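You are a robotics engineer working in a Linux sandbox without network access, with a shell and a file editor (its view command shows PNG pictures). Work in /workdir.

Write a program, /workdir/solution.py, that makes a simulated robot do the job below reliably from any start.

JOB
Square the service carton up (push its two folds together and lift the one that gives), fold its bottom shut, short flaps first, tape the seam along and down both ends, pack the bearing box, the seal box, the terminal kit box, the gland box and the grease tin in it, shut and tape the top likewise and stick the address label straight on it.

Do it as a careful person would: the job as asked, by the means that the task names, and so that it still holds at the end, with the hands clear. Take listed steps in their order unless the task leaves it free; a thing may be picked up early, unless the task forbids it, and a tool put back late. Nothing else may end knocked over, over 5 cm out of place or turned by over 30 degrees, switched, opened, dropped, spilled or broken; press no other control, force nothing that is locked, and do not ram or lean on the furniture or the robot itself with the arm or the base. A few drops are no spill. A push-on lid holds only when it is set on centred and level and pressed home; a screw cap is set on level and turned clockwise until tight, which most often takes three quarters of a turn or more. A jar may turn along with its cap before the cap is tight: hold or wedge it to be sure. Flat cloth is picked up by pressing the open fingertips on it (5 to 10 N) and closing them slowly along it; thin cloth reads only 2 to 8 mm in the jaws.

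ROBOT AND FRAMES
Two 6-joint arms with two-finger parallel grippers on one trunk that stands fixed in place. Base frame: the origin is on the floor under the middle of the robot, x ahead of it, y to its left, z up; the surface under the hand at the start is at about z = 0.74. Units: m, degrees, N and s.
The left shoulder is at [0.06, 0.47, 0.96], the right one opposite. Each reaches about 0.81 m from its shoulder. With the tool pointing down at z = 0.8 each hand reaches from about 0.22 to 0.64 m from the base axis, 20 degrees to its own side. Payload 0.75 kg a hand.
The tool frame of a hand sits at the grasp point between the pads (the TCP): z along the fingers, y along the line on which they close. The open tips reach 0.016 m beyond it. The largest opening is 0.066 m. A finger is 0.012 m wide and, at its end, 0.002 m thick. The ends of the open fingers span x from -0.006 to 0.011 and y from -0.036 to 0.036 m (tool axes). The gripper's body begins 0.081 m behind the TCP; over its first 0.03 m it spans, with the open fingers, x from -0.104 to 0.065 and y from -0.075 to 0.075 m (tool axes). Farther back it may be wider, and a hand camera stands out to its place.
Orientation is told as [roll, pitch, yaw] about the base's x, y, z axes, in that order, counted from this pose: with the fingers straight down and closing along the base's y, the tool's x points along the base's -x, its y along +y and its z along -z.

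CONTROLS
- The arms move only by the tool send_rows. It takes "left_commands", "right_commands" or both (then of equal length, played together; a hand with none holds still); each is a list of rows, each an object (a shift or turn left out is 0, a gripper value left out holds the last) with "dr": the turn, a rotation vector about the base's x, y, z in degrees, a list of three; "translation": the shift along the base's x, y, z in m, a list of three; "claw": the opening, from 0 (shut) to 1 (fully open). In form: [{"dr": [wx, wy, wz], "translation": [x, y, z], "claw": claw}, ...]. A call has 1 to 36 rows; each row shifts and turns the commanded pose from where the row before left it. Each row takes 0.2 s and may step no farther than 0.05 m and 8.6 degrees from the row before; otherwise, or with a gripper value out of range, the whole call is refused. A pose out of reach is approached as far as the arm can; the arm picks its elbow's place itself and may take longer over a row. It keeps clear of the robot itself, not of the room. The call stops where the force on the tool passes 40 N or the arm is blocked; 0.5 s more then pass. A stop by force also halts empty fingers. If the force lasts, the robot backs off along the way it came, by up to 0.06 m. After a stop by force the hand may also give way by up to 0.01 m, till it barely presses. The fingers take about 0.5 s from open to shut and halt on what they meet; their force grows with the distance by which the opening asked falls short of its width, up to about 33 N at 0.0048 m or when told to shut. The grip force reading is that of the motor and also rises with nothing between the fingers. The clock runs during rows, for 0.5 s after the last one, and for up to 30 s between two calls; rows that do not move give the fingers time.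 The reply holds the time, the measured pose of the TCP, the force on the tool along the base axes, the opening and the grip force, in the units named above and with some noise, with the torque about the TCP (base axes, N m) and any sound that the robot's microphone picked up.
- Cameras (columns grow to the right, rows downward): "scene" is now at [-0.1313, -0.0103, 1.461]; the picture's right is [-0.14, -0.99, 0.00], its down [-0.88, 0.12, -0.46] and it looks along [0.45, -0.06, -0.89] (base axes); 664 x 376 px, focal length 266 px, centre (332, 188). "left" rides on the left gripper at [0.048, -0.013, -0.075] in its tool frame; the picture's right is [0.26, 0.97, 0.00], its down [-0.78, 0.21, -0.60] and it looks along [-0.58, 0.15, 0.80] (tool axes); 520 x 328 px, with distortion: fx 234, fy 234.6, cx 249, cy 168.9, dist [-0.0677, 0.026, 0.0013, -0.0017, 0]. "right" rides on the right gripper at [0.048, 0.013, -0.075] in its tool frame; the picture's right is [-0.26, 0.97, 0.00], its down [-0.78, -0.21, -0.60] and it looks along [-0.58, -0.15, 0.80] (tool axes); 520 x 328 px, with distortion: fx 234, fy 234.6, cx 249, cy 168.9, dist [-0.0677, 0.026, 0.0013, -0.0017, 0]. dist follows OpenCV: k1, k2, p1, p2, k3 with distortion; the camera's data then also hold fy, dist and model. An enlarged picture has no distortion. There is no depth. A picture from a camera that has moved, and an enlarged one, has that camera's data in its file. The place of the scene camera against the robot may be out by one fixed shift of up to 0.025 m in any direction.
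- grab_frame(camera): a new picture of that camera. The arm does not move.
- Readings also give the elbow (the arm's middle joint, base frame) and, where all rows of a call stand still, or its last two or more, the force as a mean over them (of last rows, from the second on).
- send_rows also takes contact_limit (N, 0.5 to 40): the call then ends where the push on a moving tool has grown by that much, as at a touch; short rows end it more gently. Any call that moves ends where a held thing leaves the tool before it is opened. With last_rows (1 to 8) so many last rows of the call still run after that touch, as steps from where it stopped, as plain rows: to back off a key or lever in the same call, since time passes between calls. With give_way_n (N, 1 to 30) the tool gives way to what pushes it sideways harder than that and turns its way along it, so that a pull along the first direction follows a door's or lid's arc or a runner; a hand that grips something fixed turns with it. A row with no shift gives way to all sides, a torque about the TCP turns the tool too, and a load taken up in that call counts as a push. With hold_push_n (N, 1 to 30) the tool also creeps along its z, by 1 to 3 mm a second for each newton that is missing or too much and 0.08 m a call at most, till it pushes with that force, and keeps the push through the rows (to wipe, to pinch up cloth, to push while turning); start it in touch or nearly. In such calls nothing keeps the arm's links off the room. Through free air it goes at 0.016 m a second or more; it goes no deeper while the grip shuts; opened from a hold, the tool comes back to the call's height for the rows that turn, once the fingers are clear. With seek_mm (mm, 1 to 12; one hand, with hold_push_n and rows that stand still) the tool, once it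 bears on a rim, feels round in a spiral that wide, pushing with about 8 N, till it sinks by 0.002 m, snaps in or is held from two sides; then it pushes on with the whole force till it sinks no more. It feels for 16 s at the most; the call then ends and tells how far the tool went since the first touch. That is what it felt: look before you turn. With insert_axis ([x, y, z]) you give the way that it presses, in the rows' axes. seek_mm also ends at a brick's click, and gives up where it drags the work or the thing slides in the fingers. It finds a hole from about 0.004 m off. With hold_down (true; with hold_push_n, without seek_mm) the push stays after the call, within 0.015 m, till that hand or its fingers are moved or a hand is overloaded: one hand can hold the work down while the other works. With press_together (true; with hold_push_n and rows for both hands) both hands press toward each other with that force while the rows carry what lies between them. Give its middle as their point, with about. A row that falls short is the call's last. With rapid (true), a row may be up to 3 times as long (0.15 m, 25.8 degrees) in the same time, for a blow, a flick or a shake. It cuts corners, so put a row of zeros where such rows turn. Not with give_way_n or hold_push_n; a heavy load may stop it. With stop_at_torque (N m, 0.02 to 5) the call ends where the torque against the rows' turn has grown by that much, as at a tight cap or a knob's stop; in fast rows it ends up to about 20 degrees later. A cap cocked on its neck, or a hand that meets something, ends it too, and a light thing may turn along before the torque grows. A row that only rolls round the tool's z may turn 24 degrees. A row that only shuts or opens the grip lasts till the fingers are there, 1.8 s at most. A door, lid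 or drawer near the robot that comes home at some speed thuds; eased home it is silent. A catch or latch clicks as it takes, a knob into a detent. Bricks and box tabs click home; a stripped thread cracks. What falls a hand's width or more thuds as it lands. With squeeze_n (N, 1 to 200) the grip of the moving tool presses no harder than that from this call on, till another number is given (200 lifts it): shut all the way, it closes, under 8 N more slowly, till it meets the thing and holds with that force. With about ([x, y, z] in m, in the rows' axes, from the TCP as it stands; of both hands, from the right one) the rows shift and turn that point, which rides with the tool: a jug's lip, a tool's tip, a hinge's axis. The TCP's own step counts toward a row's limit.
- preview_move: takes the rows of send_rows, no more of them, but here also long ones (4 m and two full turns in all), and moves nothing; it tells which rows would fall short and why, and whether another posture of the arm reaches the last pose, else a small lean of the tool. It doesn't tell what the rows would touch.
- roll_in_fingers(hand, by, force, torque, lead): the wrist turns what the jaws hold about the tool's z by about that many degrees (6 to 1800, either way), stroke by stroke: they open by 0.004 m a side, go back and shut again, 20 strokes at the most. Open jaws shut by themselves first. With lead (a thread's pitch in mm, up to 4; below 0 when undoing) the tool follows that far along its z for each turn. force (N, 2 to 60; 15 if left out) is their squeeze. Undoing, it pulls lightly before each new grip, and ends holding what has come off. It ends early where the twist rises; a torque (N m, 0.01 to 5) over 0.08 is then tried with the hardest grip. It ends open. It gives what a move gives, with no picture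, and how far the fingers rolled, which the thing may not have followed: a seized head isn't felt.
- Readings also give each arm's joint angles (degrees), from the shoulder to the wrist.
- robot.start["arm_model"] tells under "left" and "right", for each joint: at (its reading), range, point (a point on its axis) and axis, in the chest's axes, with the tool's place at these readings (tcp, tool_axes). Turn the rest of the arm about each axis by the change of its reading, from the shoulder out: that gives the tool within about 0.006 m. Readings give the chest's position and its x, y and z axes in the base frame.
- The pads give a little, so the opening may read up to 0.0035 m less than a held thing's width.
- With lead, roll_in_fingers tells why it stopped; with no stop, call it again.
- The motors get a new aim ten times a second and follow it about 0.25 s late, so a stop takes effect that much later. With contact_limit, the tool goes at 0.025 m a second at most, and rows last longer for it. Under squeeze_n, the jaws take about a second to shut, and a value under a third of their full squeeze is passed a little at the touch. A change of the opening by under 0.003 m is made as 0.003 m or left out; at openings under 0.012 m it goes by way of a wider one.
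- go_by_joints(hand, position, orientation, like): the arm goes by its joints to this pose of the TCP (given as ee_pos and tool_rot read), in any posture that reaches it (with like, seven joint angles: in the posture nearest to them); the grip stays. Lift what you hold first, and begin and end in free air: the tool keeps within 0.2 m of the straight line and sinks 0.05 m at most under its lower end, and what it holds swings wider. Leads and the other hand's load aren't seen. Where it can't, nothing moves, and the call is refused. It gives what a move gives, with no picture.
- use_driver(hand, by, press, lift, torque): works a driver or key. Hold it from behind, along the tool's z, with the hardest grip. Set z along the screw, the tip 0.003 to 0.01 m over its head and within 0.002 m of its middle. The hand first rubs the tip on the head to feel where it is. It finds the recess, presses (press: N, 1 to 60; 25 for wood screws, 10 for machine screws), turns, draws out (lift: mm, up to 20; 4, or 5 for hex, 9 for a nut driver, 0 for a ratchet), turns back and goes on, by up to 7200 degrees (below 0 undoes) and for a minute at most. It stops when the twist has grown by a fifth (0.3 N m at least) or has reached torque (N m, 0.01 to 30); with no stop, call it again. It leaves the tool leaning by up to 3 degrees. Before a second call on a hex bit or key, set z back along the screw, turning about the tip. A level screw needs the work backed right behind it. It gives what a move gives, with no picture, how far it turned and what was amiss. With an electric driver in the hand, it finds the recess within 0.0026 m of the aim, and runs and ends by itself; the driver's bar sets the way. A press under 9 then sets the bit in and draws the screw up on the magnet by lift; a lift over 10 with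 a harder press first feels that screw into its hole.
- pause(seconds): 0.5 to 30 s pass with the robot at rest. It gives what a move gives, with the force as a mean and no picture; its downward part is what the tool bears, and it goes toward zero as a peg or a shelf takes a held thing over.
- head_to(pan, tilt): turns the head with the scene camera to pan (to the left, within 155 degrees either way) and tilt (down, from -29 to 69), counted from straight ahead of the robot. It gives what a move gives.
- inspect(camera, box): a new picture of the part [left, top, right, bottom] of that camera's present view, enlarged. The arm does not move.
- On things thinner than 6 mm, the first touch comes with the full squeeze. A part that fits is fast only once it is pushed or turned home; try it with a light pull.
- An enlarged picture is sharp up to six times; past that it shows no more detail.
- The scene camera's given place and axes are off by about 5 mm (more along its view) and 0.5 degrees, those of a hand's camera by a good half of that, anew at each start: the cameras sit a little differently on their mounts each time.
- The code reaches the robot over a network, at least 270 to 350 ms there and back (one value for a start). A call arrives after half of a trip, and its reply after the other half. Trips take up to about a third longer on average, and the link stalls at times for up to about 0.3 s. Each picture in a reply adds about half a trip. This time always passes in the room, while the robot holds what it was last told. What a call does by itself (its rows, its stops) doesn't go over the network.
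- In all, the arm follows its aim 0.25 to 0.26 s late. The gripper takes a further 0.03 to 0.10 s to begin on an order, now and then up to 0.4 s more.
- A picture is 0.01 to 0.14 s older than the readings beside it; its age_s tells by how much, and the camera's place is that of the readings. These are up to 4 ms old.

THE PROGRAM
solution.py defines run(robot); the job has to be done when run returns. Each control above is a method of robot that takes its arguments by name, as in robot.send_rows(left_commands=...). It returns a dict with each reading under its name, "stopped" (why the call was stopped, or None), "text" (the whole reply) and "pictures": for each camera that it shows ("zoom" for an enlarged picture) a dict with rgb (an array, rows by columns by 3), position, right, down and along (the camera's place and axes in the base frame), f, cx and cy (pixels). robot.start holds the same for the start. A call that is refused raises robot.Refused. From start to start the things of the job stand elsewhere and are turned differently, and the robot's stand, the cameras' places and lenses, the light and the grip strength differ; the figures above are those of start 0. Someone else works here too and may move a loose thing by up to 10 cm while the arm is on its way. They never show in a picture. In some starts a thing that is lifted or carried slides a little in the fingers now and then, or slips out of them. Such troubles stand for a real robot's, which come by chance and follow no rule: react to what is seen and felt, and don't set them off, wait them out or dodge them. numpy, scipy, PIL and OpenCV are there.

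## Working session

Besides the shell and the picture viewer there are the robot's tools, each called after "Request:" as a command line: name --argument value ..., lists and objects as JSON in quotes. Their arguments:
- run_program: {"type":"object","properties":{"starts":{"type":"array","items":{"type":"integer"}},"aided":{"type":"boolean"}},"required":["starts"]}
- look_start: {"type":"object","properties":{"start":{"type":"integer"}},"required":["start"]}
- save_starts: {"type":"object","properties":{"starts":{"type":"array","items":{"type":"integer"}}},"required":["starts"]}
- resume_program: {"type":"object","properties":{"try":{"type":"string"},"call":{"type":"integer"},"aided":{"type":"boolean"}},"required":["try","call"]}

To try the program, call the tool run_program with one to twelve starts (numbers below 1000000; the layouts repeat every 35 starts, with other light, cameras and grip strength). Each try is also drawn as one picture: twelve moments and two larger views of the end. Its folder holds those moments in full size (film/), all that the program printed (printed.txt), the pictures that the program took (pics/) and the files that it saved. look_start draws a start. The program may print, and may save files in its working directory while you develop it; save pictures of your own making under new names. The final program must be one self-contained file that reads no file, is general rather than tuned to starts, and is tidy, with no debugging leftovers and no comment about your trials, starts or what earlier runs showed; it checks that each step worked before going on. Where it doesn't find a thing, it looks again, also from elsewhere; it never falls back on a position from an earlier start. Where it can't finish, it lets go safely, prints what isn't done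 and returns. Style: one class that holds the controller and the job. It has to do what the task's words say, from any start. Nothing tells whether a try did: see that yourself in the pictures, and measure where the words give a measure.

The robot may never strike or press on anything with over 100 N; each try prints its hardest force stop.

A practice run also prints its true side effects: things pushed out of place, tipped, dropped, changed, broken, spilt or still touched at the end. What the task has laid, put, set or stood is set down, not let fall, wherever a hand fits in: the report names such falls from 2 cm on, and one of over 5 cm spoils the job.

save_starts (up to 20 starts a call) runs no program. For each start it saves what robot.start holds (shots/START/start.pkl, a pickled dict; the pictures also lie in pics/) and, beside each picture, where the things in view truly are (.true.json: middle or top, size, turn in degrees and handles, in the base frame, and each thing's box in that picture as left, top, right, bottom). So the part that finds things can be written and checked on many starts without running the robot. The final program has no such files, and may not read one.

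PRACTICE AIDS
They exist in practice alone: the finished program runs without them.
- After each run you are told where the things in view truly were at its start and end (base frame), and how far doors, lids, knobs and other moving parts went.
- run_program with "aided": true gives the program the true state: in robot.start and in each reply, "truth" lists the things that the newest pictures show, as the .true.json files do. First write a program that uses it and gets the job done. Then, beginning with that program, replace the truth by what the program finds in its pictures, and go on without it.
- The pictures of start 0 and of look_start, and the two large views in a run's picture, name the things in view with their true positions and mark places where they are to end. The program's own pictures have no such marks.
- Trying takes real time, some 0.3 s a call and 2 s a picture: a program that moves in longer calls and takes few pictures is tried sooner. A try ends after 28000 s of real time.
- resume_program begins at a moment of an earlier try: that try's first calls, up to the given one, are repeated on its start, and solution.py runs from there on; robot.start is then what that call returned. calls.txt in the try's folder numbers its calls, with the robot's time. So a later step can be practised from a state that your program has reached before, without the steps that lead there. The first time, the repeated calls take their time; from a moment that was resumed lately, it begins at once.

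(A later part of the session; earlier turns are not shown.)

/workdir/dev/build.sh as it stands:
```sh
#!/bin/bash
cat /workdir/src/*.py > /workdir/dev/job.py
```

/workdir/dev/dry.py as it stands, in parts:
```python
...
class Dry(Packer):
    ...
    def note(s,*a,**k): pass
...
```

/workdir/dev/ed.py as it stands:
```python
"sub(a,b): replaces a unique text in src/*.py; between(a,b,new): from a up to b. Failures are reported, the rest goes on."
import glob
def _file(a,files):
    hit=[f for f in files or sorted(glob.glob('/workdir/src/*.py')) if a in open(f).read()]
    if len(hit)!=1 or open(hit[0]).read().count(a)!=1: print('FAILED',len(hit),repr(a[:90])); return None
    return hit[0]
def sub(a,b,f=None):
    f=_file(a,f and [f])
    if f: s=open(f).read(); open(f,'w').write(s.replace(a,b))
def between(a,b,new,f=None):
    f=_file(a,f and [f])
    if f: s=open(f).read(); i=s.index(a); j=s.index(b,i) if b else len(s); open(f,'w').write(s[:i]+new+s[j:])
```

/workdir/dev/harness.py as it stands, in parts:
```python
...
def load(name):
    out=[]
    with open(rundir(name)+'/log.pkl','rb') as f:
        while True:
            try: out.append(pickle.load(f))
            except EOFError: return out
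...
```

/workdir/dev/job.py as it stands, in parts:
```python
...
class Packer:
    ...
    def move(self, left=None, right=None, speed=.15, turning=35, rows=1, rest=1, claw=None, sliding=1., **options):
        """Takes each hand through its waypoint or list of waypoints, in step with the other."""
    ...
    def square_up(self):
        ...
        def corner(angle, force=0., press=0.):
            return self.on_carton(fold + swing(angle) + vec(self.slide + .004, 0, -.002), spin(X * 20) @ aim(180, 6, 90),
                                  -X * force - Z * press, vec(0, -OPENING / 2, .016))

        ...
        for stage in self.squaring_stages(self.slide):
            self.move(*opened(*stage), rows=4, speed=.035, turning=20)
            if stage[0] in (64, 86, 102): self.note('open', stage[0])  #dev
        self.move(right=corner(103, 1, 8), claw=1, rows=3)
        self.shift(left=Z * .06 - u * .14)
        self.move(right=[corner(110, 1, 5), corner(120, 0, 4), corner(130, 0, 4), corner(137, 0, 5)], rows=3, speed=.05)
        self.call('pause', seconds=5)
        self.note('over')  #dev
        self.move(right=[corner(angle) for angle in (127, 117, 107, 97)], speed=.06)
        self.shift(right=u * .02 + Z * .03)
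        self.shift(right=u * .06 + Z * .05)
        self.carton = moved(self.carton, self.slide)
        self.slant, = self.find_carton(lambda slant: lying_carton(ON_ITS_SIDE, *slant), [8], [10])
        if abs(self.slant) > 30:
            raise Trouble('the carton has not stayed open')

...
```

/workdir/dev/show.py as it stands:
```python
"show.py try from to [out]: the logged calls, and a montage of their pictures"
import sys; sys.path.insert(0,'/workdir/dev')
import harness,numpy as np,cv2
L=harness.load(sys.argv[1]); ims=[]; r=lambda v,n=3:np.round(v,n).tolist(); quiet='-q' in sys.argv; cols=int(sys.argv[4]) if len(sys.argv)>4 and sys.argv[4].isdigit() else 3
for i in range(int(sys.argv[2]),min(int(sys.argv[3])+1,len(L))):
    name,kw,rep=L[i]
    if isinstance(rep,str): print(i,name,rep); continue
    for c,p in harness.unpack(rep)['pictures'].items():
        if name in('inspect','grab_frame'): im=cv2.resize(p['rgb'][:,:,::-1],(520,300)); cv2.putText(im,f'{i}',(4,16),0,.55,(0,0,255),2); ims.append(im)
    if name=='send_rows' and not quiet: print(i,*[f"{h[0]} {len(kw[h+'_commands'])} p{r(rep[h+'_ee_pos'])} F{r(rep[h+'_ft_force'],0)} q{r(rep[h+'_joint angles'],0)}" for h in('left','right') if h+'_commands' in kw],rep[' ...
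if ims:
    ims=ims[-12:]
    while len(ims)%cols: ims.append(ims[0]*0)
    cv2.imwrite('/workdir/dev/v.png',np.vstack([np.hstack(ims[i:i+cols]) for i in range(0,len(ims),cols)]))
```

View /workdir/dev/v.png

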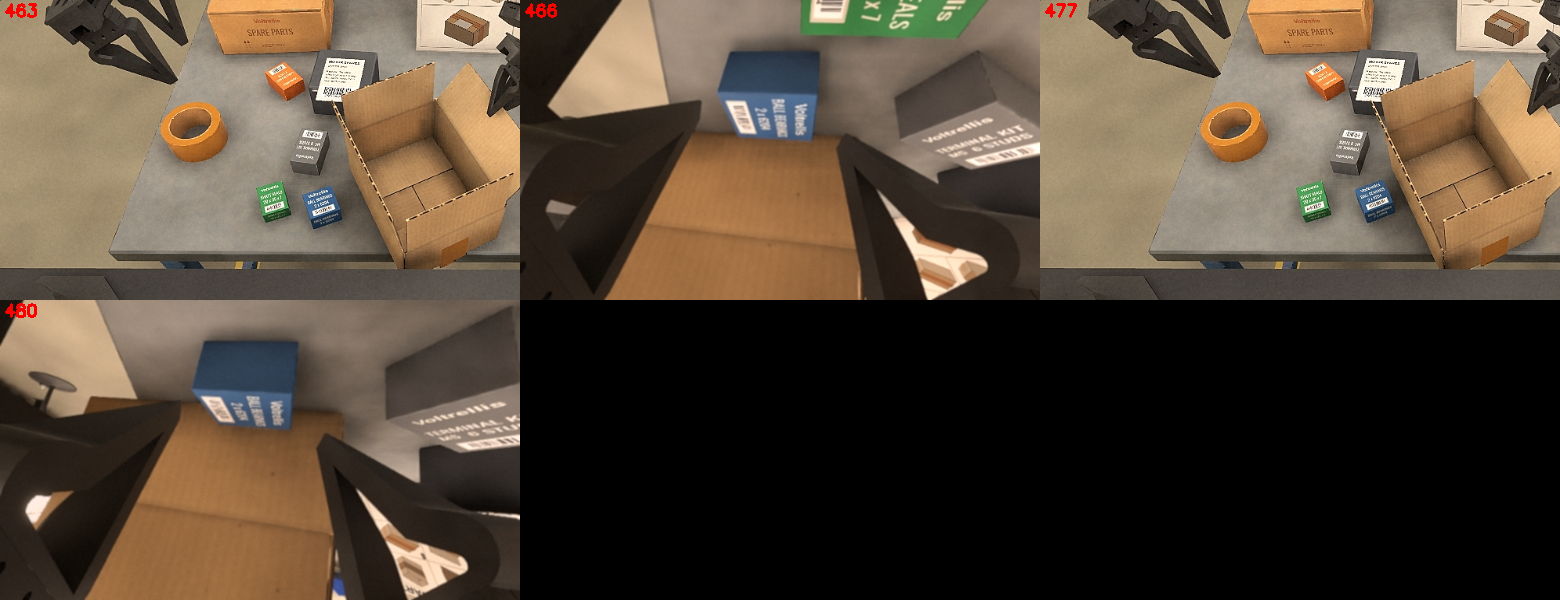

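```bash
cd /workdir && cat > /tmp/a.py <<'EOF'
import sys; sys.path.insert(0,'/workdir/dev')
import harness,numpy as np
for t in sys.argv[1:]:
    L=harness.load(t); print(t); last={}
    for i in range(1,len(L)):
        n,kw,r=L[i]
        if isinstance(r,str): continue
        if r['stopped']: print(i,'STOP',[k[0] for k in kw if k.endswith('commands')],r['stopped'][:50])
        if n=='go_by_joints': print(i,'restart',kw['hand'])
        if n=='grab_frame' and L[i-1][0] in('inspect','grab_frame') and kw['camera']!='scene':
            h=kw['camera']; p=np.array(r[h+'_ee_pos'])*1e3
            if p[2]>1050 and (h not in last or np.abs(p-last[h]).max()>2.5): print(i,h,p.round().tolist()); last[h]=p
EOF
python3 /tmp/a.py 106_start10 104_start1 094_start0 | head -70
```

```text
106_start10
1 restart left
2 restart rightTraceback (most recent call last):
  File "/tmp/a.py", line 11, in <module>
    h=kw['camera']; p=np.array(r[h+'_ee_pos'])*1e3
                               ~^^^^^^^^^^^^^
KeyError: 'right_ee_pos'
```

```bash
cd /workdir && sed -i "s/        if r\['stopped'\]:/        R.update(r)\n        if r['stopped']:/; s/last={}/last={}; R={}/; s/np.array(r\[h/np.array(R[h/" /tmp/a.py && python3 /tmp/a.py 106_start10 104_start1 094_start0 | tr '\n' ';' | cut -c1-3000
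```

```text
106_start10;1 restart left;2 restart right;124 left [289.0, 253.0, 1125.0];125 right [296.0, -272.0, 1103.0];153 right [296.0, -272.0, 1106.0];250 restart right;266 restart right;309 right [446.0, -99.0, 1105.0];361 restart right;370 restart right;373 left [285.0, 255.0, 1127.0];374 right [293.0, -273.0, 1105.0];405 left [288.0, 253.0, 1123.0];430 left [288.0, 253.0, 1126.0];470 STOP ['l'] stopped in row 4 (left hand): the force on the too;508 left [291.0, 250.0, 1131.0];640 left [292.0, 248.0, 1126.0];641 right [296.0, -272.0, 1115.0];770 left [289.0, 251.0, 1126.0];815 left [292.0, 247.0, 1128.0];874 left [289.0, 249.0, 1127.0];937 left [293.0, 250.0, 1123.0];957 left [289.0, 251.0, 1128.0];988 right [293.0, -272.0, 1121.0];1004 restart right;1021 restart right;1122 restart right;1130 restart right;1133 left [287.0, 251.0, 1124.0];1134 right [294.0, -272.0, 1104.0];1144 restart left;1174 restart left;1184 left [288.0, 255.0, 1120.0];104_start1;1 restart left;2 restart right;64 left [288.0, 252.0, 1124.0];65 right [288.0, -275.0, 1108.0];138 left [287.0, 252.0, 1121.0];246 left [290.0, 250.0, 1122.0];264 restart right;278 restart right;319 right [438.0, -110.0, 1111.0];364 restart right;373 restart right;376 left [287.0, 255.0, 1119.0];377 right [288.0, -272.0, 1108.0];408 left [290.0, 251.0, 1122.0];432 right [289.0, -272.0, 1105.0];476 STOP ['l'] stopped in row 6 (left hand): the held thing left ;536 left [289.0, 256.0, 1123.0];537 right [292.0, -271.0, 1118.0];612 left [289.0, 252.0, 1126.0];094_start0;1 restart left;2 restart right;49 STOP ['l', 'r'] stopped in row 2 (right hand): the force on the to;
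```

```bash
cd /workdir && cat > /tmp/a.py <<'EOF'
import sys,glob; sys.path.insert(0,'/workdir/dev')
import harness,numpy as np
for t in sys.argv[1:]:
    L=harness.load(t)
    for k in range(1,len(L)):
        n,kw,r=L[k]
        if not isinstance(r,str) and r['stopped'] and 'left_commands' in kw and 'right_commands' in kw:
            print(t,r['stopped'][:60])
            for i in range(k-1,min(k+3,len(L))):
                n,kw,r=L[i]
                if n=='send_rows': print(' ',i,[(c[:1],len(v),(np.sum([x['translation'] for x in v],0)*1e3).round().tolist()) for c,v in kw.items() if c.endswith('commands')],*[(np.array(r[h+'_ee_pos'])*1e3).round().tolist() for h in('left','right')],np.round(r['left_ft_force']),np.round(r['right_ft_force']))
            break
EOF
python3 /tmp/a.py 104_start3 104_start4 104_start10 102_start7 095_start3 094_start0 094_start3 094_start4 094_start14
```

```text
104_start3 stopped in row 2 (right hand): the force on the tool passed 
  88 [('l', 2, [1.0, -1.0, -3.0]), ('r', 2, [2.0, 1.0, -3.0])] [292.0, 116.0, 756.0] [284.0, -309.0, 761.0] [-8. 12. 20.] [-9. -7. 19.]
  89 [('l', 2, [1.0, -2.0, -3.0]), ('r', 2, [1.0, 0.0, -4.0])] [292.0, 116.0, 756.0] [284.0, -309.0, 761.0] [-2. -0.  5.] [-2. -2.  6.]
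  90 [('l', 2, [2.0, -9.0, -5.0]), ('r', 2, [6.0, 2.0, -5.0])] [294.0, 114.0, 756.0] [284.0, -309.0, 761.0] [-0. -1.  2.] [-2. -0.  7.]
104_start4 stopped in row 2 (right hand): the force on the tool passed 
  101 [('l', 2, [1.0, -1.0, -3.0]), ('r', 2, [2.0, 1.0, -3.0])] [397.0, 148.0, 758.0] [344.0, -264.0, 763.0] [-9.  7. 12.] [-8. -8. 22.]
  102 [('l', 2, [2.0, -1.0, -3.0]), ('r', 2, [2.0, 1.0, -3.0])] [398.0, 147.0, 758.0] [344.0, -264.0, 763.0] [-2.  3.  7.] [-2. -2. 10.]
  103 [('l', 2, [6.0, -4.0, -1.0]), ('r', 2, [6.0, 3.0, -4.0])] [402.0, 144.0, 760.0] [344.0, -264.0, 763.0] [-6.  6.  4.] [-16. -11.  22.]
  104 [('l', 2, [-1.0, -0.0, 12.0]), ('r', 2, [-1.0, -1.0, 9.0])] [400.0, 145.0, 760.0] [344.0, -264.0, 763.0] [ 4. -4. -7.] [-0.  0. -5.]
104_start10 stopped in row 2 (right hand): the force on the tool passed 
  72 [('l', 2, [1.0, -1.0, -3.0]), ('r', 2, [2.0, 0.0, -3.0])] [459.0, 36.0, 757.0] [360.0, -370.0, 761.0] [-13.  14.  10.] [-13.  -4.  27.]
  73 [('l', 2, [1.0, -1.0, -3.0]), ('r', 2, [2.0, 0.0, -3.0])] [459.0, 35.0, 757.0] [360.0, -370.0, 761.0] [-2.  3.  2.] [-3. -1.  4.]
  74 [('l', 2, [5.0, -5.0, 1.0]), ('r', 2, [6.0, 0.0, -5.0])] [463.0, 31.0, 760.0] [360.0, -370.0, 761.0] [ 4. -5.  0.] [-4. -2.  4.]
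102_start7 stopped in row 8 (right hand): the force on the tool passed 
  385 [('r', 5, [32.0, -9.0, 17.0])] [409.0, 67.0, 947.0] [105.0, 176.0, 986.0] [ 1. -0.  1.] [  3. -14.  -5.]
  386 [('l', 15, [-4.0, 10.0, -27.0]), ('r', 15, [24.0, -10.0, 70.0])] [408.0, 68.0, 947.0] [106.0, 176.0, 993.0] [ 1. -0.  2.] [ 0. -0. -1.]
  387 [('l', 14, [-3.0, 9.0, -27.0]), ('r', 14, [22.0, -9.0, 63.0])] [408.0, 68.0, 947.0] [106.0, 175.0, 987.0] [ 2. -0.  1.] [  3. -13.  -3.]
  388 [('l', 15, [-3.0, 9.0, -27.0]), ('r', 15, [23.0, -9.0, 69.0])] [407.0, 68.0, 947.0] [106.0, 174.0, 1002.0] [ 1. -0.  2.] [-2.  7. -1.]
095_start3 stopped in row 5 (left hand): the force on the tool passed i
  114 [('l', 5, [0.0, -27.0, 1.0]), ('r', 5, [-2.0, -20.0, 7.0])] [334.0, 79.0, 757.0] [334.0, -255.0, 902.0] [-5. 12.  3.] [6. 0. 1.]
  115 [('l', 5, [-2.0, -34.0, -0.0]), ('r', 5, [3.0, -15.0, 16.0])] [336.0, 58.0, 756.0] [334.0, -266.0, 910.0] [ 1. -2.  1.] [ 0. -2.  2.]
  117 [('l', 5, [6.0, -5.0, 6.0])] [340.0, 60.0, 758.0] [334.0, -266.0, 910.0] [-5.  6. -2.] [-0. -2.  2.]
094_start0 stopped in row 2 (right hand): the force on the tool passed 
  48 [('l', 2, [6.0, -1.0, 3.0]), ('r', 2, [-3.0, -4.0, -8.0])] [377.0, 162.0, 784.0] [403.0, -268.0, 802.0] [-6.  6.  3.] [-5. -2. 31.]
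  49 [('l', 2, [-1.0, 1.0, 7.0]), ('r', 2, [-4.0, -4.0, -8.0])] [378.0, 162.0, 784.0] [404.0, -267.0, 802.0] [ 1. -1.  0.] [-1.  0.  4.]
094_start3 stopped in row 5 (left hand): the force on the tool passed i
  403 [('l', 8, [3.0, -1.0, -82.0]), ('r', 8, [2.0, 0.0, -83.0])] [378.0, 72.0, 832.0] [377.0, -171.0, 830.0] [-9. 20.  5.] [ -6. -16.   4.]
  404 [('l', 5, [0.0, -0.0, -15.0]), ('r', 5, [0.0, -0.0, -15.0])] [378.0, 72.0, 826.0] [377.0, -173.0, 816.0] [-2.  0.  4.] [ 2. -0. -2.]
094_start4 stopped in row 3 (left hand): the force on the tool passed i
  405 [('l', 8, [2.0, 0.0, -83.0]), ('r', 8, [1.0, 3.0, -83.0])] [385.0, 70.0, 839.0] [381.0, -174.0, 835.0] [-16.  24.  18.] [ -8. -17.   4.]
  406 [('l', 5, [0.0, 0.0, -15.0]), ('r', 5, [-0.0, 0.0, -15.0])] [386.0, 69.0, 841.0] [382.0, -176.0, 826.0] [-2. -0.  5.] [ 5.  1. -4.]
094_start14 stopped in row 2 (right hand): the force on the tool passed 
  257 [('r', 2, [-1.0, -6.0, 1.0])] [405.0, -26.0, 949.0] [692.0, -161.0, 1029.0] [-2.  2.  2.] [-12.  -4.  -2.]
  258 [('l', 2, [0.0, 6.0, -13.0]), ('r', 2, [-20.0, 13.0, 60.0])] [405.0, -27.0, 952.0] [691.0, -162.0, 1024.0] [ 2. -5.  4.] [-2. -2. -3.]
  259 [('l', 2, [1.0, 7.0, -15.0]), ('r', 2, [-20.0, 14.0, 65.0])] [405.0, -27.0, 953.0] [690.0, -163.0, 1019.0] [-1.  3.  1.] [-3. -1. -2.]
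```

```bash
cd /workdir && sed -n '/STEP 1 /,$p' runs/106_start1/dbg.txt | grep -v "seen\|tape gun" | cut -c1-190 | head -24; for s in 3 4 10 14 22; do grep -B0 -A0 -E "plan|\] open 102|\] over \|" runs/106_start$s/dbg.txt | tail -3 | cut -c1-150;  awk '/STEP 3 /{print last} /\] carton/{last=$0}' runs/106_start$s/dbg.txt | cut -c1-150; done; python3 dev/show.py 106_start1 95 126 3 -q
```

```text
[47] STEP 1 make_room t 126.6
[53] plan -36m 68m address label:13m roll on the gun:7m
[53] site [350m -40m -28] []
[53] STEP 2 square_up t 143.7
[56] carton [438m -12m -87.5] 732m | [436m -15m 742m -88 0] rw=2
[72] bench [-131m -37m 2m] [300m -38m 2m]
[90] pushed [-138m -33m 2m] [276m -36m 11m] 413m | lag -8 0 -0; 0 -0 -1;
[95] angle 30 -11m [0m -0m -1m] | lag -7 -1 -0; 0 0 1; | [439m -2m 742m -89 0] rw=2
[100] open 64 | lag -2 -4 1; 2 -1 -0; | [438m -83m 746m -89 2] rw=67
[103] open 86 | lag -0 3 -2; 3 -3 -0; | [437m -114m 749m -89 4] rw=92
[111] open 102 | lag 0 2 1; 3 -1 1; | [437m -80m 742m -90 0] rw=105
[113] open 102 | lag 0 0 1; 3 -2 3; | [437m -80m 742m -90 0] rw=106
[118] over | lag 1 -1 1; -2 1 -4; | [453m -71m 742m -89 0] bb=2 rw=135
[125] carton [440m -124m -76.7 9.2] [506m 517m 730m] | [433m -124m 742m -77 0] bb=2 rb=-1 rw=79
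[125] STEP 3 make_room t 259.9
[131] site [350m -40m -28] []
[131] STEP 4 stand_up t 275.2
[134] TROUBLE the right arm cannot reach [ 0.316 -0.305  0.898] [1112 1094 1089 505]
[135] STEP 3 make_room t 288.7
[147] carton [439m -124m -76.7] [431m 439m 731m] | [433m -124m 742m -77 0] bb=2 rb=-1 rw=79
[153] site [350m -40m -28] []
[153] STEP 4 stand_up t 328.2
[157] TROUBLE the right arm cannot reach [ 0.315 -0.305  0.898] [1112 1094 1089 505]
[126] open 102 | lag 2 2 0; 5 -2 1; | [327m -75m 742m -91 0] rw=106
[128] open 102 | lag 2 -0 -1; 4 -3 2; | [327m -75m 742m -91 0] rw=107
[133] over | lag 0 -1 -0; -0 -0 -9; | [334m -65m 742m -90 0] rw=135
[140] carton [328m -81m -89.6 -711m] [403m 541m 606m] | [328m -76m 742m -90 0] rw=92
[140] open 102 | lag 0 2 -1; 3 -0 -0; | [387m -80m 742m -99 0] lt=1 rw=105
[142] open 102 | lag 1 0 -1; 3 -1 1; | [387m -79m 742m -99 0] lt=1 rw=105
[147] over | lag 1 -2 -2; -3 1 -10; | [395m -72m 742m -98 0] lt=1 rw=135
[154] carton [386m -78m -96.3 -2.9] [385m 544m 851m] | [388m -80m 742m -97 0] lt=1 rw=92
[111] open 102 | lag 3 2 2; 4 1 1; | [443m -120m 742m -104 0] rw=105
[113] open 102 | lag 3 1 2; 4 0 2; | [443m -119m 742m -104 0] rw=105
[118] over | lag 1 -1 1; -3 5 -10; | [454m -115m 742m -103 0] rw=135
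[125] carton [448m -114m -101.7 -2.9] [300m 552m 911m] | [446m -120m 742m -102 0] rw=93
[126] open 102 | lag 6 4 -1; 4 -0 2; | [488m -128m 742m -92 0] rw=107
[128] open 102 | lag 4 2 -1; 3 -3 4; | [489m -128m 742m -92 0] rw=108
[133] over | lag 3 -0 -3; -3 3 -5; | [508m -117m 742m -91 0] bb=2 rw=135
[140] carton [504m -128m -90 -2.9] [456m 524m 877m] | [504m -122m 742m -90 0] bb=2 fb=1 rb=-1 rw=93
[117] open 102 | lag -1 -2 2; 5 -2 -1; | [440m 0 742m -104 0] rw=103
[119] open 102 | lag -0 -3 2; 4 -2 -0; | [439m 0 742m -104 0] rw=103
[124] over | lag -2 -3 -2; 1 -0 -11; | [446m -1m 742m -103 0] rw=135
[131] carton [432m -4m -101.7 -2.2] [243m 514m 885m] | [439m -8m 742m -102 0] rw=92
```

View /workdir/dev/v.png

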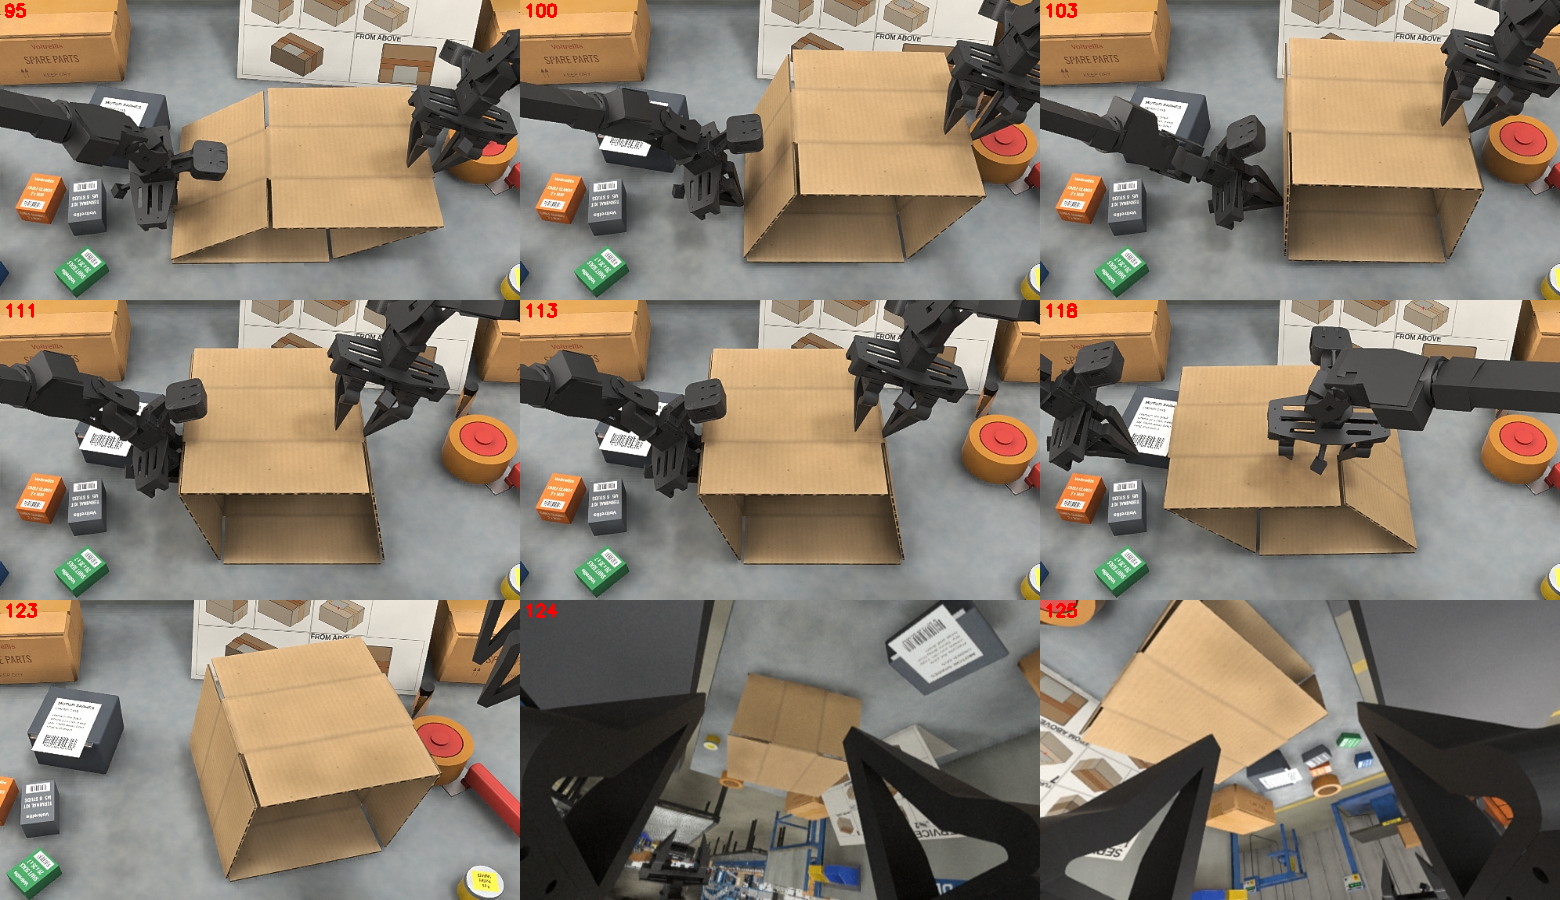

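```bash
cd /workdir && python3 dev/show.py 106_start1 113 122 | cut -c1-200; python3 dev/show.py 106_start10 113 122 | cut -c1-200
```

```text
114 r 5 p[0.392, -0.123, 0.924] F[-1.0, 2.0, 16.0] q[51.0, 18.0, 0.0, 95.0, -14.0, 52.0, 55.0] None
115 l 7 p[0.395, 0.216, 0.884] F[9.0, -3.0, -4.0] q[22.0, 13.0, 0.0, 118.0, 53.0, 44.0, -101.0] None
116 r 13 p[0.401, -0.047, 0.88] F[-5.0, -11.0, 15.0] q[56.0, 33.0, 0.0, 79.0, -17.0, 54.0, 63.0] None
119 r 13 p[0.4, -0.145, 0.928] F[6.0, 10.0, -1.0] q[48.0, 15.0, 0.0, 98.0, -14.0, 51.0, 54.0] None
120 r 3 p[0.401, -0.168, 0.955] F[6.0, 7.0, -2.0] q[46.0, 11.0, 0.0, 98.0, -13.0, 55.0, 50.0] None
121 r 4 p[0.402, -0.229, 1.005] F[5.0, 4.0, -2.0] q[39.0, 1.0, 0.0, 101.0, -9.0, 60.0, 40.0] None
122 l 13 p[0.286, 0.253, 1.121] F[0.0, 0.0, -6.0] q[30.0, -18.0, 0.0, 100.0, 21.0, 85.0, -48.0] r 13 p[0.291, -0.272, 1.109] F[1.0, 1.0, -4.0] q[31.0, -15.0, 0.0, 98.0, 15.0, 90.0, -43.0] None
114 r 5 p[0.414, -0.151, 0.929] F[-3.0, -3.0, 14.0] q[49.0, 17.0, 0.0, 96.0, -22.0, 53.0, 69.0] None
115 l 7 p[0.494, 0.178, 0.883] F[13.0, -5.0, -4.0] q[21.0, 31.0, 0.0, 88.0, 45.0, 55.0, -90.0] None
116 r 13 p[0.441, -0.077, 0.887] F[-10.0, -13.0, 18.0] q[53.0, 34.0, 0.0, 77.0, -24.0, 57.0, 73.0] None
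119 r 13 p[0.412, -0.173, 0.934] F[8.0, 8.0, 2.0] q[48.0, 14.0, 0.0, 100.0, -23.0, 52.0, 68.0] None
120 r 3 p[0.407, -0.193, 0.958] F[8.0, 9.0, -2.0] q[46.0, 9.0, 0.0, 101.0, -21.0, 56.0, 65.0] None
121 r 4 p[0.395, -0.252, 1.008] F[7.0, 6.0, 0.0] q[41.0, -2.0, 0.0, 105.0, -18.0, 61.0, 57.0] None
122 l 16 p[0.289, 0.253, 1.125] F[4.0, -2.0, 1.0] q[29.0, -17.0, 0.0, 100.0, 23.0, 85.0, -48.0] r 16 p[0.296, -0.272, 1.103] F[1.0, 1.0, -6.0] q[33.0, -14.0, 0.0, 98.0, 11.0, 89.0, -43.0] None
```

```bash
cd /workdir && cat > /tmp/e.py <<'EOF'
from ed import *
sub('''        self.move(right=[corner(angle) for angle in (127, 117, 107, 97)], speed=.06)
''','''        for angle in (127, 117, 107, 97):
            self.move(right=corner(angle), speed=.06, rest=0)
            self.note('back', angle)  #dev
''')
EOF
PYTHONPATH=dev python3 /tmp/e.py; python3 dev/go.py 106_start1 2 -l 2
```

```text
(118, 'send_rows', 'send_rows')
resume 106_start1 118
```

Request:
resume_program --try "106_start1" --call 118 --aided true

```text
start 1: the program ran to its end; ended at 266 s after 14 calls; force stops 0; side effects: none; picture: runs/107_start1/film.png
truly, at the start (base frame, m): service carton middle [0.436, -0.015, 0.742], turned -88.0 degrees; bearing box middle [0.27, 0.386, 0.757], turned 71.0 degrees; service carton inside top [0.391, -0.016, 0.828], turned -88.0 degrees; seal box middle [0.282, 0.242, 0.752], turned 47.0 degrees; terminal kit box middle [0.392, 0.251, 0.758], turned 99.0 degrees; gland box middle [0.41, 0.327, 0.756], turned -100.0 degrees; grease tin middle [0.256, -0.391, 0.758], turned -98.0 degrees; address label middle [0.508, 0.214, 0.815], turned -101.0 degrees; service carton back bottom flap middle [0.348, -0.188, 0.752], turned to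 0.0 degrees (shut 90.0, open 0.0); service carton front bottom flap middle [0.342, -0.018, 0.742], turned to 0.0 degrees (shut 90.0, open 0.0); service carton left bottom flap middle [0.345, 0.017, 0.749], turned to 0.0 degrees (shut 90.0, open 0.0); service carton back wall middle [0.442, -0.185, 0.752], turned to 178.0 degrees (shut 90.0, open 0.0); service carton left wall middle [0.435, 0.02, 0.749], turned to 2.0 degrees (shut 90.0, open 0.0); service carton back top flap middle [0.535, -0.182, 0.752], turned to 0.0 degrees (shut 90.0, open 0.0); service carton front top flap middle [0.53, -0.012, 0.742], turned to 0.0 degrees (shut 90.0, open 0.0); service carton left top flap middle [0.525, 0.023, 0.749], turned to 0.0 degrees (shut 90.0, open 0.0)
truly, at the end (base frame, m): service carton middle [0.434, -0.122, 0.742], turned -77.0 degrees; bearing box middle [0.27, 0.386, 0.757], turned 71.0 degrees; seal box middle [0.282, 0.242, 0.752], turned 47.0 degrees; terminal kit box middle [0.392, 0.251, 0.758], turned 99.0 degrees; gland box middle [0.41, 0.327, 0.756], turned -100.0 degrees; grease tin middle [0.256, -0.391, 0.758], turned -98.0 degrees; address label middle [0.508, 0.214, 0.815], turned -101.0 degrees; service carton back bottom flap middle [0.35, -0.173, 0.911], turned to 1.5 degrees (shut 90.0, open 0.0); service carton back wall middle [0.441, -0.152, 0.913], turned to 100.6 degrees (shut 90.0, open 0.0); service carton right bottom flap middle [0.377, -0.276, 0.827], turned to -1.3 degrees (shut 90.0, open 0.0); service carton right wall middle [0.465, -0.256, 0.827], turned to 79.4 degrees (shut 90.0, open 0.0); service carton back top flap middle [0.533, -0.131, 0.912], turned to 0.1 degrees (shut 90.0, open 0.0); service carton left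 bottom flap middle [0.323, -0.038, 0.828], turned to -0.1 degrees (shut 90.0, open 0.0); service carton right top flap middle [0.552, -0.236, 0.827], turned to -0.0 degrees (shut 90.0, open 0.0); service carton front bottom flap middle [0.343, -0.142, 0.742], turned to 0.9 degrees (shut 90.0, open 0.0); service carton left wall middle [0.411, -0.018, 0.828], turned to 79.4 degrees (shut 90.0, open 0.0)
truly, parts that move: service carton back bottom flap turns from 90 (shut) to 0 (open) degrees: 0 at the start, 0 to 2.3 on the way, 1.5 at the end; service carton front bottom flap turns from 90 (shut) to 0 (open) degrees: 0 at the start, 0 to 1.3 on the way, 0.9 at the end; service carton left bottom flap turns from 90 (shut) to 0 (open) degrees: 0 at the start, -0.1 to 1.4 on the way, -0.1 at the end; service carton back wall turns from 90 (shut) to 0 (open) degrees: 178 at the start, 45 to 178 on the way, 100.6 at the end; service carton left wall turns from 90 (shut) to 0 (open) degrees: 2 at the start, 2 to 135 on the way, 79.4 at the end; service carton back top flap turns from 90 (shut) to 0 (open) degrees: 0 at the start, 0 to 0.1 on the way, 0.1 at the end; service carton front top flap turns from 90 (shut) to 0 (open) degrees: 0 at the start, 0 to 0.1 on the way, 0.1 at the end; service carton left top flap turns from 90 (shut) to 0 (open) degrees: 0 at the start, 0 to 0 on the way, 0 at the end
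END 3
```

```bash
cd /workdir && tail -7 runs/107_start1/dbg.txt | cut -c1-150; python3 dev/show.py 107_start1 118 127 3 -q
```

```text
[118] over | lag 1 -1 1; -2 1 -4; | [453m -71m 742m -89 0] bb=2 rw=135
[120] back 127 | lag 1 -1 1; 2 1 1; | [450m -77m 742m -89 0] bb=2 fb=1 rw=128
[122] back 117 | lag 1 -1 1; 2 -1 0; | [451m -77m 743m -89 1] bb=2 fb=1 rb=-2 rw=118
[124] back 107 | lag 1 -1 1; 2 -1 0; | [450m -78m 742m -89 0] bb=2 fb=1 rb=-3 rw=108
[126] back 97 | lag 1 -1 0; 2 -3 0; | [451m -78m 742m -89 0] bb=2 fb=1 rb=-4 rw=99
[132] carton [440m -121m -76.7 8.8] [420m 448m 770m] | [434m -122m 742m -77 0] bb=2 rb=-1 rw=79
[132] END t 264.8
```

View /workdir/dev/v.png

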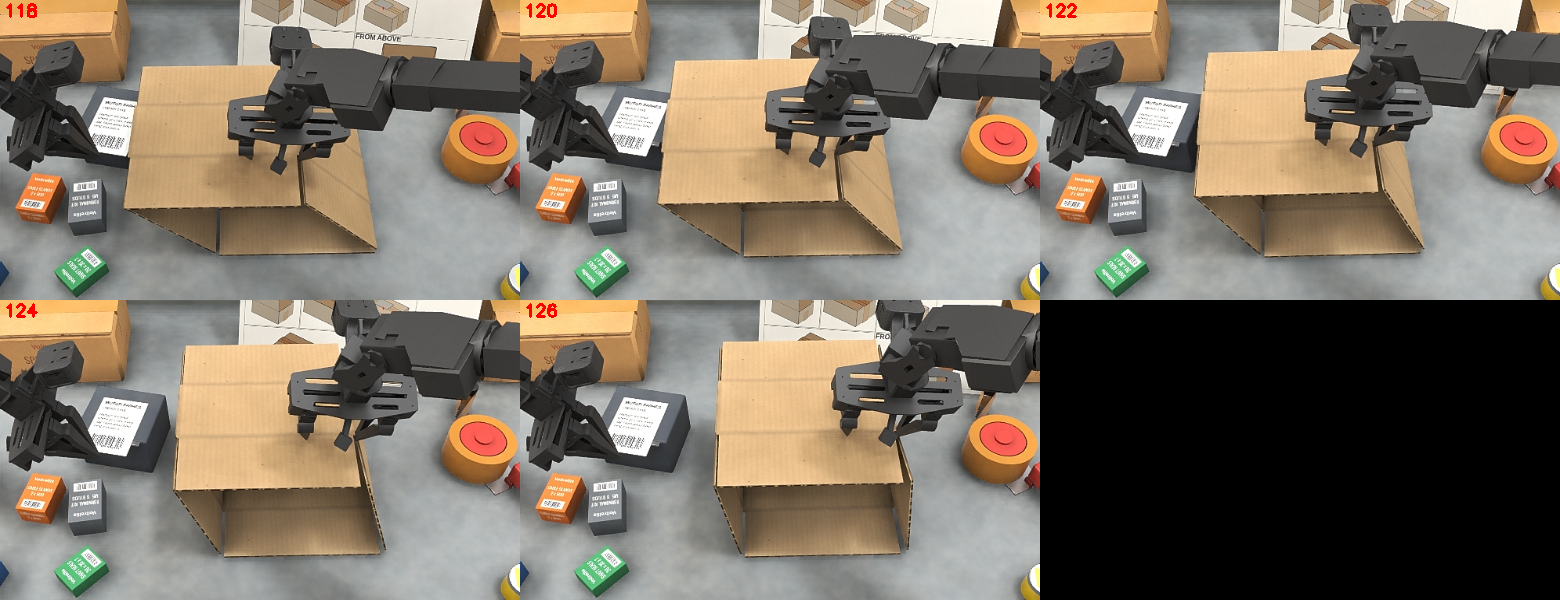

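```bash
cd /workdir && cat dev/dry.py | cut -c1-260
```

```text
"""dry.py [-s n_synthetic] [-c] [starts]: kinematic dry run of all steps; reach, joint margins and (with -c) clearances."""
import sys,glob,json,subprocess,pickle,traceback; sys.path.insert(0,'/workdir/dev'); subprocess.run('/workdir/dev/build.sh')
from job import *
import job,synth
np.set_printoptions(precision=3,suppress=True,linewidth=250)
job.fit_print=lambda *a:(np.zeros(6),1); job.project=lambda v,p:p; job.sample=lambda im,p:np.ones(p.shape)*(1,1,-1 if len(p)==7 else 1)
GUNPTS=np.concatenate(GUN.outline+[drum(0,0,.012,(.003,.055))]); HP={k:hand_points(k*.066/5) for k in range(6)}
def poster(pts,place):
    l=(pts-spot(place))@rz(place[2]); b=np.abs(l[:,:2])-(.21,.0965); return np.maximum(np.linalg.norm(np.maximum(b,0),axis=1)+np.minimum(b.max(1),0),(l[:,2]-.135-1.43*l[:,1])/1.745).min()
class Dry(Packer):
    def __init__(s,L,n=0):
        class R: start={h+k:v for h in HANDS for k,v in(('_ee_pos',[.3,.3*SIDE[h],1.05]),('_tool_rot',[0,0,0]))}
        Packer.__init__(s,R); s.L=dict(L); s.n=n; s.stat={}; s.near={}; s.step=''; s.jaws=dict.fromkeys(HANDS,1); s.said=[]; s.item=None; s.check=True
    def log(s,*a,**k):
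        if a[0]=='aside': s.said.append(f'{s.step}: aside {a[1]} {a[2][:2]}->{a[3][:2]}')
        if a[0]=='drag': s.said.append(f'drag {a[1]} by {a[2]-a[1]}')
        if a[0]=='plan': s.plan='line %.3f slide %.2f '%a[1:3]+' '.join(f'{k[:7]}:{v*1e3:.0f}' for k,v in a[3].items())
        if a[0]=='label grasp' and a[1]<.003 or a[0].startswith('TROUBLE'): s.said.append(str(a))
    def note(s,*a,**k): pass
    drawn=roller=seen=measure_gun=measure_held=settle=thing=look=snap=zoom_box=zoom=note
    def roller_push(s,w): return 7
    def look(s,*a): return {'rgb':0}
    zoom=look
    def find(s,thing): return s.L[thing.name]
    def reach_over(s,hand,thing,wp): p=s.L[thing.name]; s.travel(**{hand:wp(p)}); return p
    def call(s,*a,**k): return {}
    def pose(s,h): return s.goal[h][:2]
    def opening(s,h): return .004 if not s.item or h==RIGHT and s.jaws[h]==0 and s.item is not TIN else s.item.size[0]
    def lead(s,h,w,way):
        q=s.joints(h,w); m=np.minimum(q-JOINT_LOW,JOINT_HIGH-q); m[4]=min(m[4],abs(q[4])); r=s.stat.setdefault((s.step,h),[0,999,0]); r[0]=max(r[0],stretch(h,w))
        if np.isnan(q).any() or m.min()<0: raise Trouble(f'{h} out of reach {w[0]} {stretch(h,w):.3f} {q.round()}')
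        if m.min()<r[1]: r[1:3]=m.min(),(m.argmin()+1)*np.sign(q[m.argmin()]-60)
        return w[:2]
    def side_views(s,hand): s.park(hand); yield None
    def search_print(s,v,item,*a): return s.L[item.name],1
    def search(s,*a): return s.L['nominal']+((.05,.48,0) if a[3][1]>0 else (.01,-.65,0)),1
    def locate(s,shape,guess,*a,**k): return guess,1
    def locate_print(s,v,it,p): s.item=it; return p,1
    def feel(s,*hands,**k):
        if s.step=='square_up': s.shift(-Z*.01,-Z*.01)
        if k.get('most')==.08:
            h=hands[0]; p,R=s.goal[h][:2]; s.shift(**{h:-Z*((p+R@s.middle_in_hand(s.item))[2]-s.item.size[2]/2-BENCH-s.floor)})
    def set_down(s,hand,item,routes,floor=0):
        s.floor=floor; Packer.set_down(s,hand,item,routes,floor); p,R=s.goal[hand][:2]; o,A=s.in_hand; s.L[item.name]=vec(*(p+R@o)[:2],bearing((R@A)[:,0]))
    def send(s,ticks,claws,options):
        for h in ticks[-1]:
            if claws.get(h) is not None: s.jaws[h]=claws[h]
            if s.check and h==RIGHT and 'gun' in s.step:
                for t in ticks: s.near[s.step,h,'bench']=min(s.near.get((s.step,h,'bench'),9),(t[h][0][0]+HP[1]@t[h][0][1].T)[:,2].min()-BENCH-.005)
            if s.check:
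                ws=[t[h][0] for t in ticks[::2]+ticks[-1:]]; P=HP[round(s.jaws[h]*5)]; gun=h==RIGHT and s.load[h][0]>1.5
                if gun: P=np.r_[P,s.gun_in_hand[0]+GUNPTS@s.gun_in_hand[1].T]
                pts=np.concatenate([w[0]+P@w[1].T for w in ws]); pts=pts[pts[:,2]<1.02]
                if len(pts):
                    c={k:clearance(pts,[o]) for k,o in synth.obstacles(s.L).items() if k not in s.packed+['poster'] and not(s.item and k==s.item.name and ('pack' in s.step or 'room' in s.step)) and not(k[:3]=='gun' and ('gun' in s.step or s.step[:4]=='tape')) 
                    c['poster']=poster(pts,s.L['poster'])
                    for k,v in c.items(): s.near[s.step,h,k]=min(s.near.get((s.step,h,k),9),v)
            s.goal[h],s.last_way[h],s.command[h]=ticks[-1][h]
    def find_carton(s,shape,guess,doubt,hands=HANDS): s.park(*hands); s.shape=shape(vec(guess)); return vec(guess)
    def calibrate(s):
        s.carton,s.edge=s.L['c'],max(.222,s.L['nominal'][0]-.195)
        for h in HANDS: s.goal[h]=s.lookout(h)
    def lag(s,h): return rz(s.carton[2])@X*-.007 if s.step.startswith('square') else ZERO
def one(a):
    n,L,check,first=a; s=Dry(L,n); s.check=check; s.plan=''
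    for i,act in enumerate(x for _,*acts in s.steps() for x in acts):
        s.step=act.__name__+'T'*(i>21 and act.__name__ in('fold_long_flaps','hold_flaps','check_tape','take_gun','tape_seam','put_gun_back'))
        if first and i>first: break
        try: act()
        except Trouble as e: s.said.append(f'FAIL {s.step} {e} {[f.lineno for f in traceback.extract_tb(e.__traceback__)][1:3]}'); break
    return n,s.stat,s.near,s.said,f'site {s.site[:2]} '+s.plan
if __name__=='__main__':
    from multiprocessing import Pool
    a=sys.argv[1:]; opt=lambda k,d:(a.pop(a.index(k)+1),a.remove(k))[0] if k in a else d
    ns=int(opt('-s',0)); last=int(opt('-l',0)); check='-c' in a; quiet='-q' in a; only=[int(x) for x in a if x.isdigit()]
    Ls={100+i:synth.synthetic(i) for i in range(ns)} if ns else synth.real(); worst={}; near={}
    for n,stat,nr,said,plan in Pool(4).map(one,[(n,L,check,last) for n,L in Ls.items() if not only or n in only]):
        if not quiet or any('FAIL' in x or 'TROUBLE' in x for x in said): print(n,'' if quiet else plan,'|',' ; '.join(said)[:330])
        for k,r in stat.items(): w=worst.setdefault(k,[(0,),(999,)]); w[0]=max(w[0],(round(r[0],3),n)); w[1]=min(w[1],(round(r[1]),int(r[2]),n))
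        for k,v in nr.items():
            if v<.003: near.setdefault(k,[]).append((round(v*1e3),n))
    for k,w in worst.items():
        if w[0][0]>.555 or w[1][0]<7 or k[0][:4]=='tape': print(f'{k[0]:24}{k[1]:6}','stretch %.3f (%d)'%w[0],'margin %d q%d (%d)'%w[1])
    for k,v in near.items(): print('NEAR',*k,len(v),sorted(v)[:5])
```

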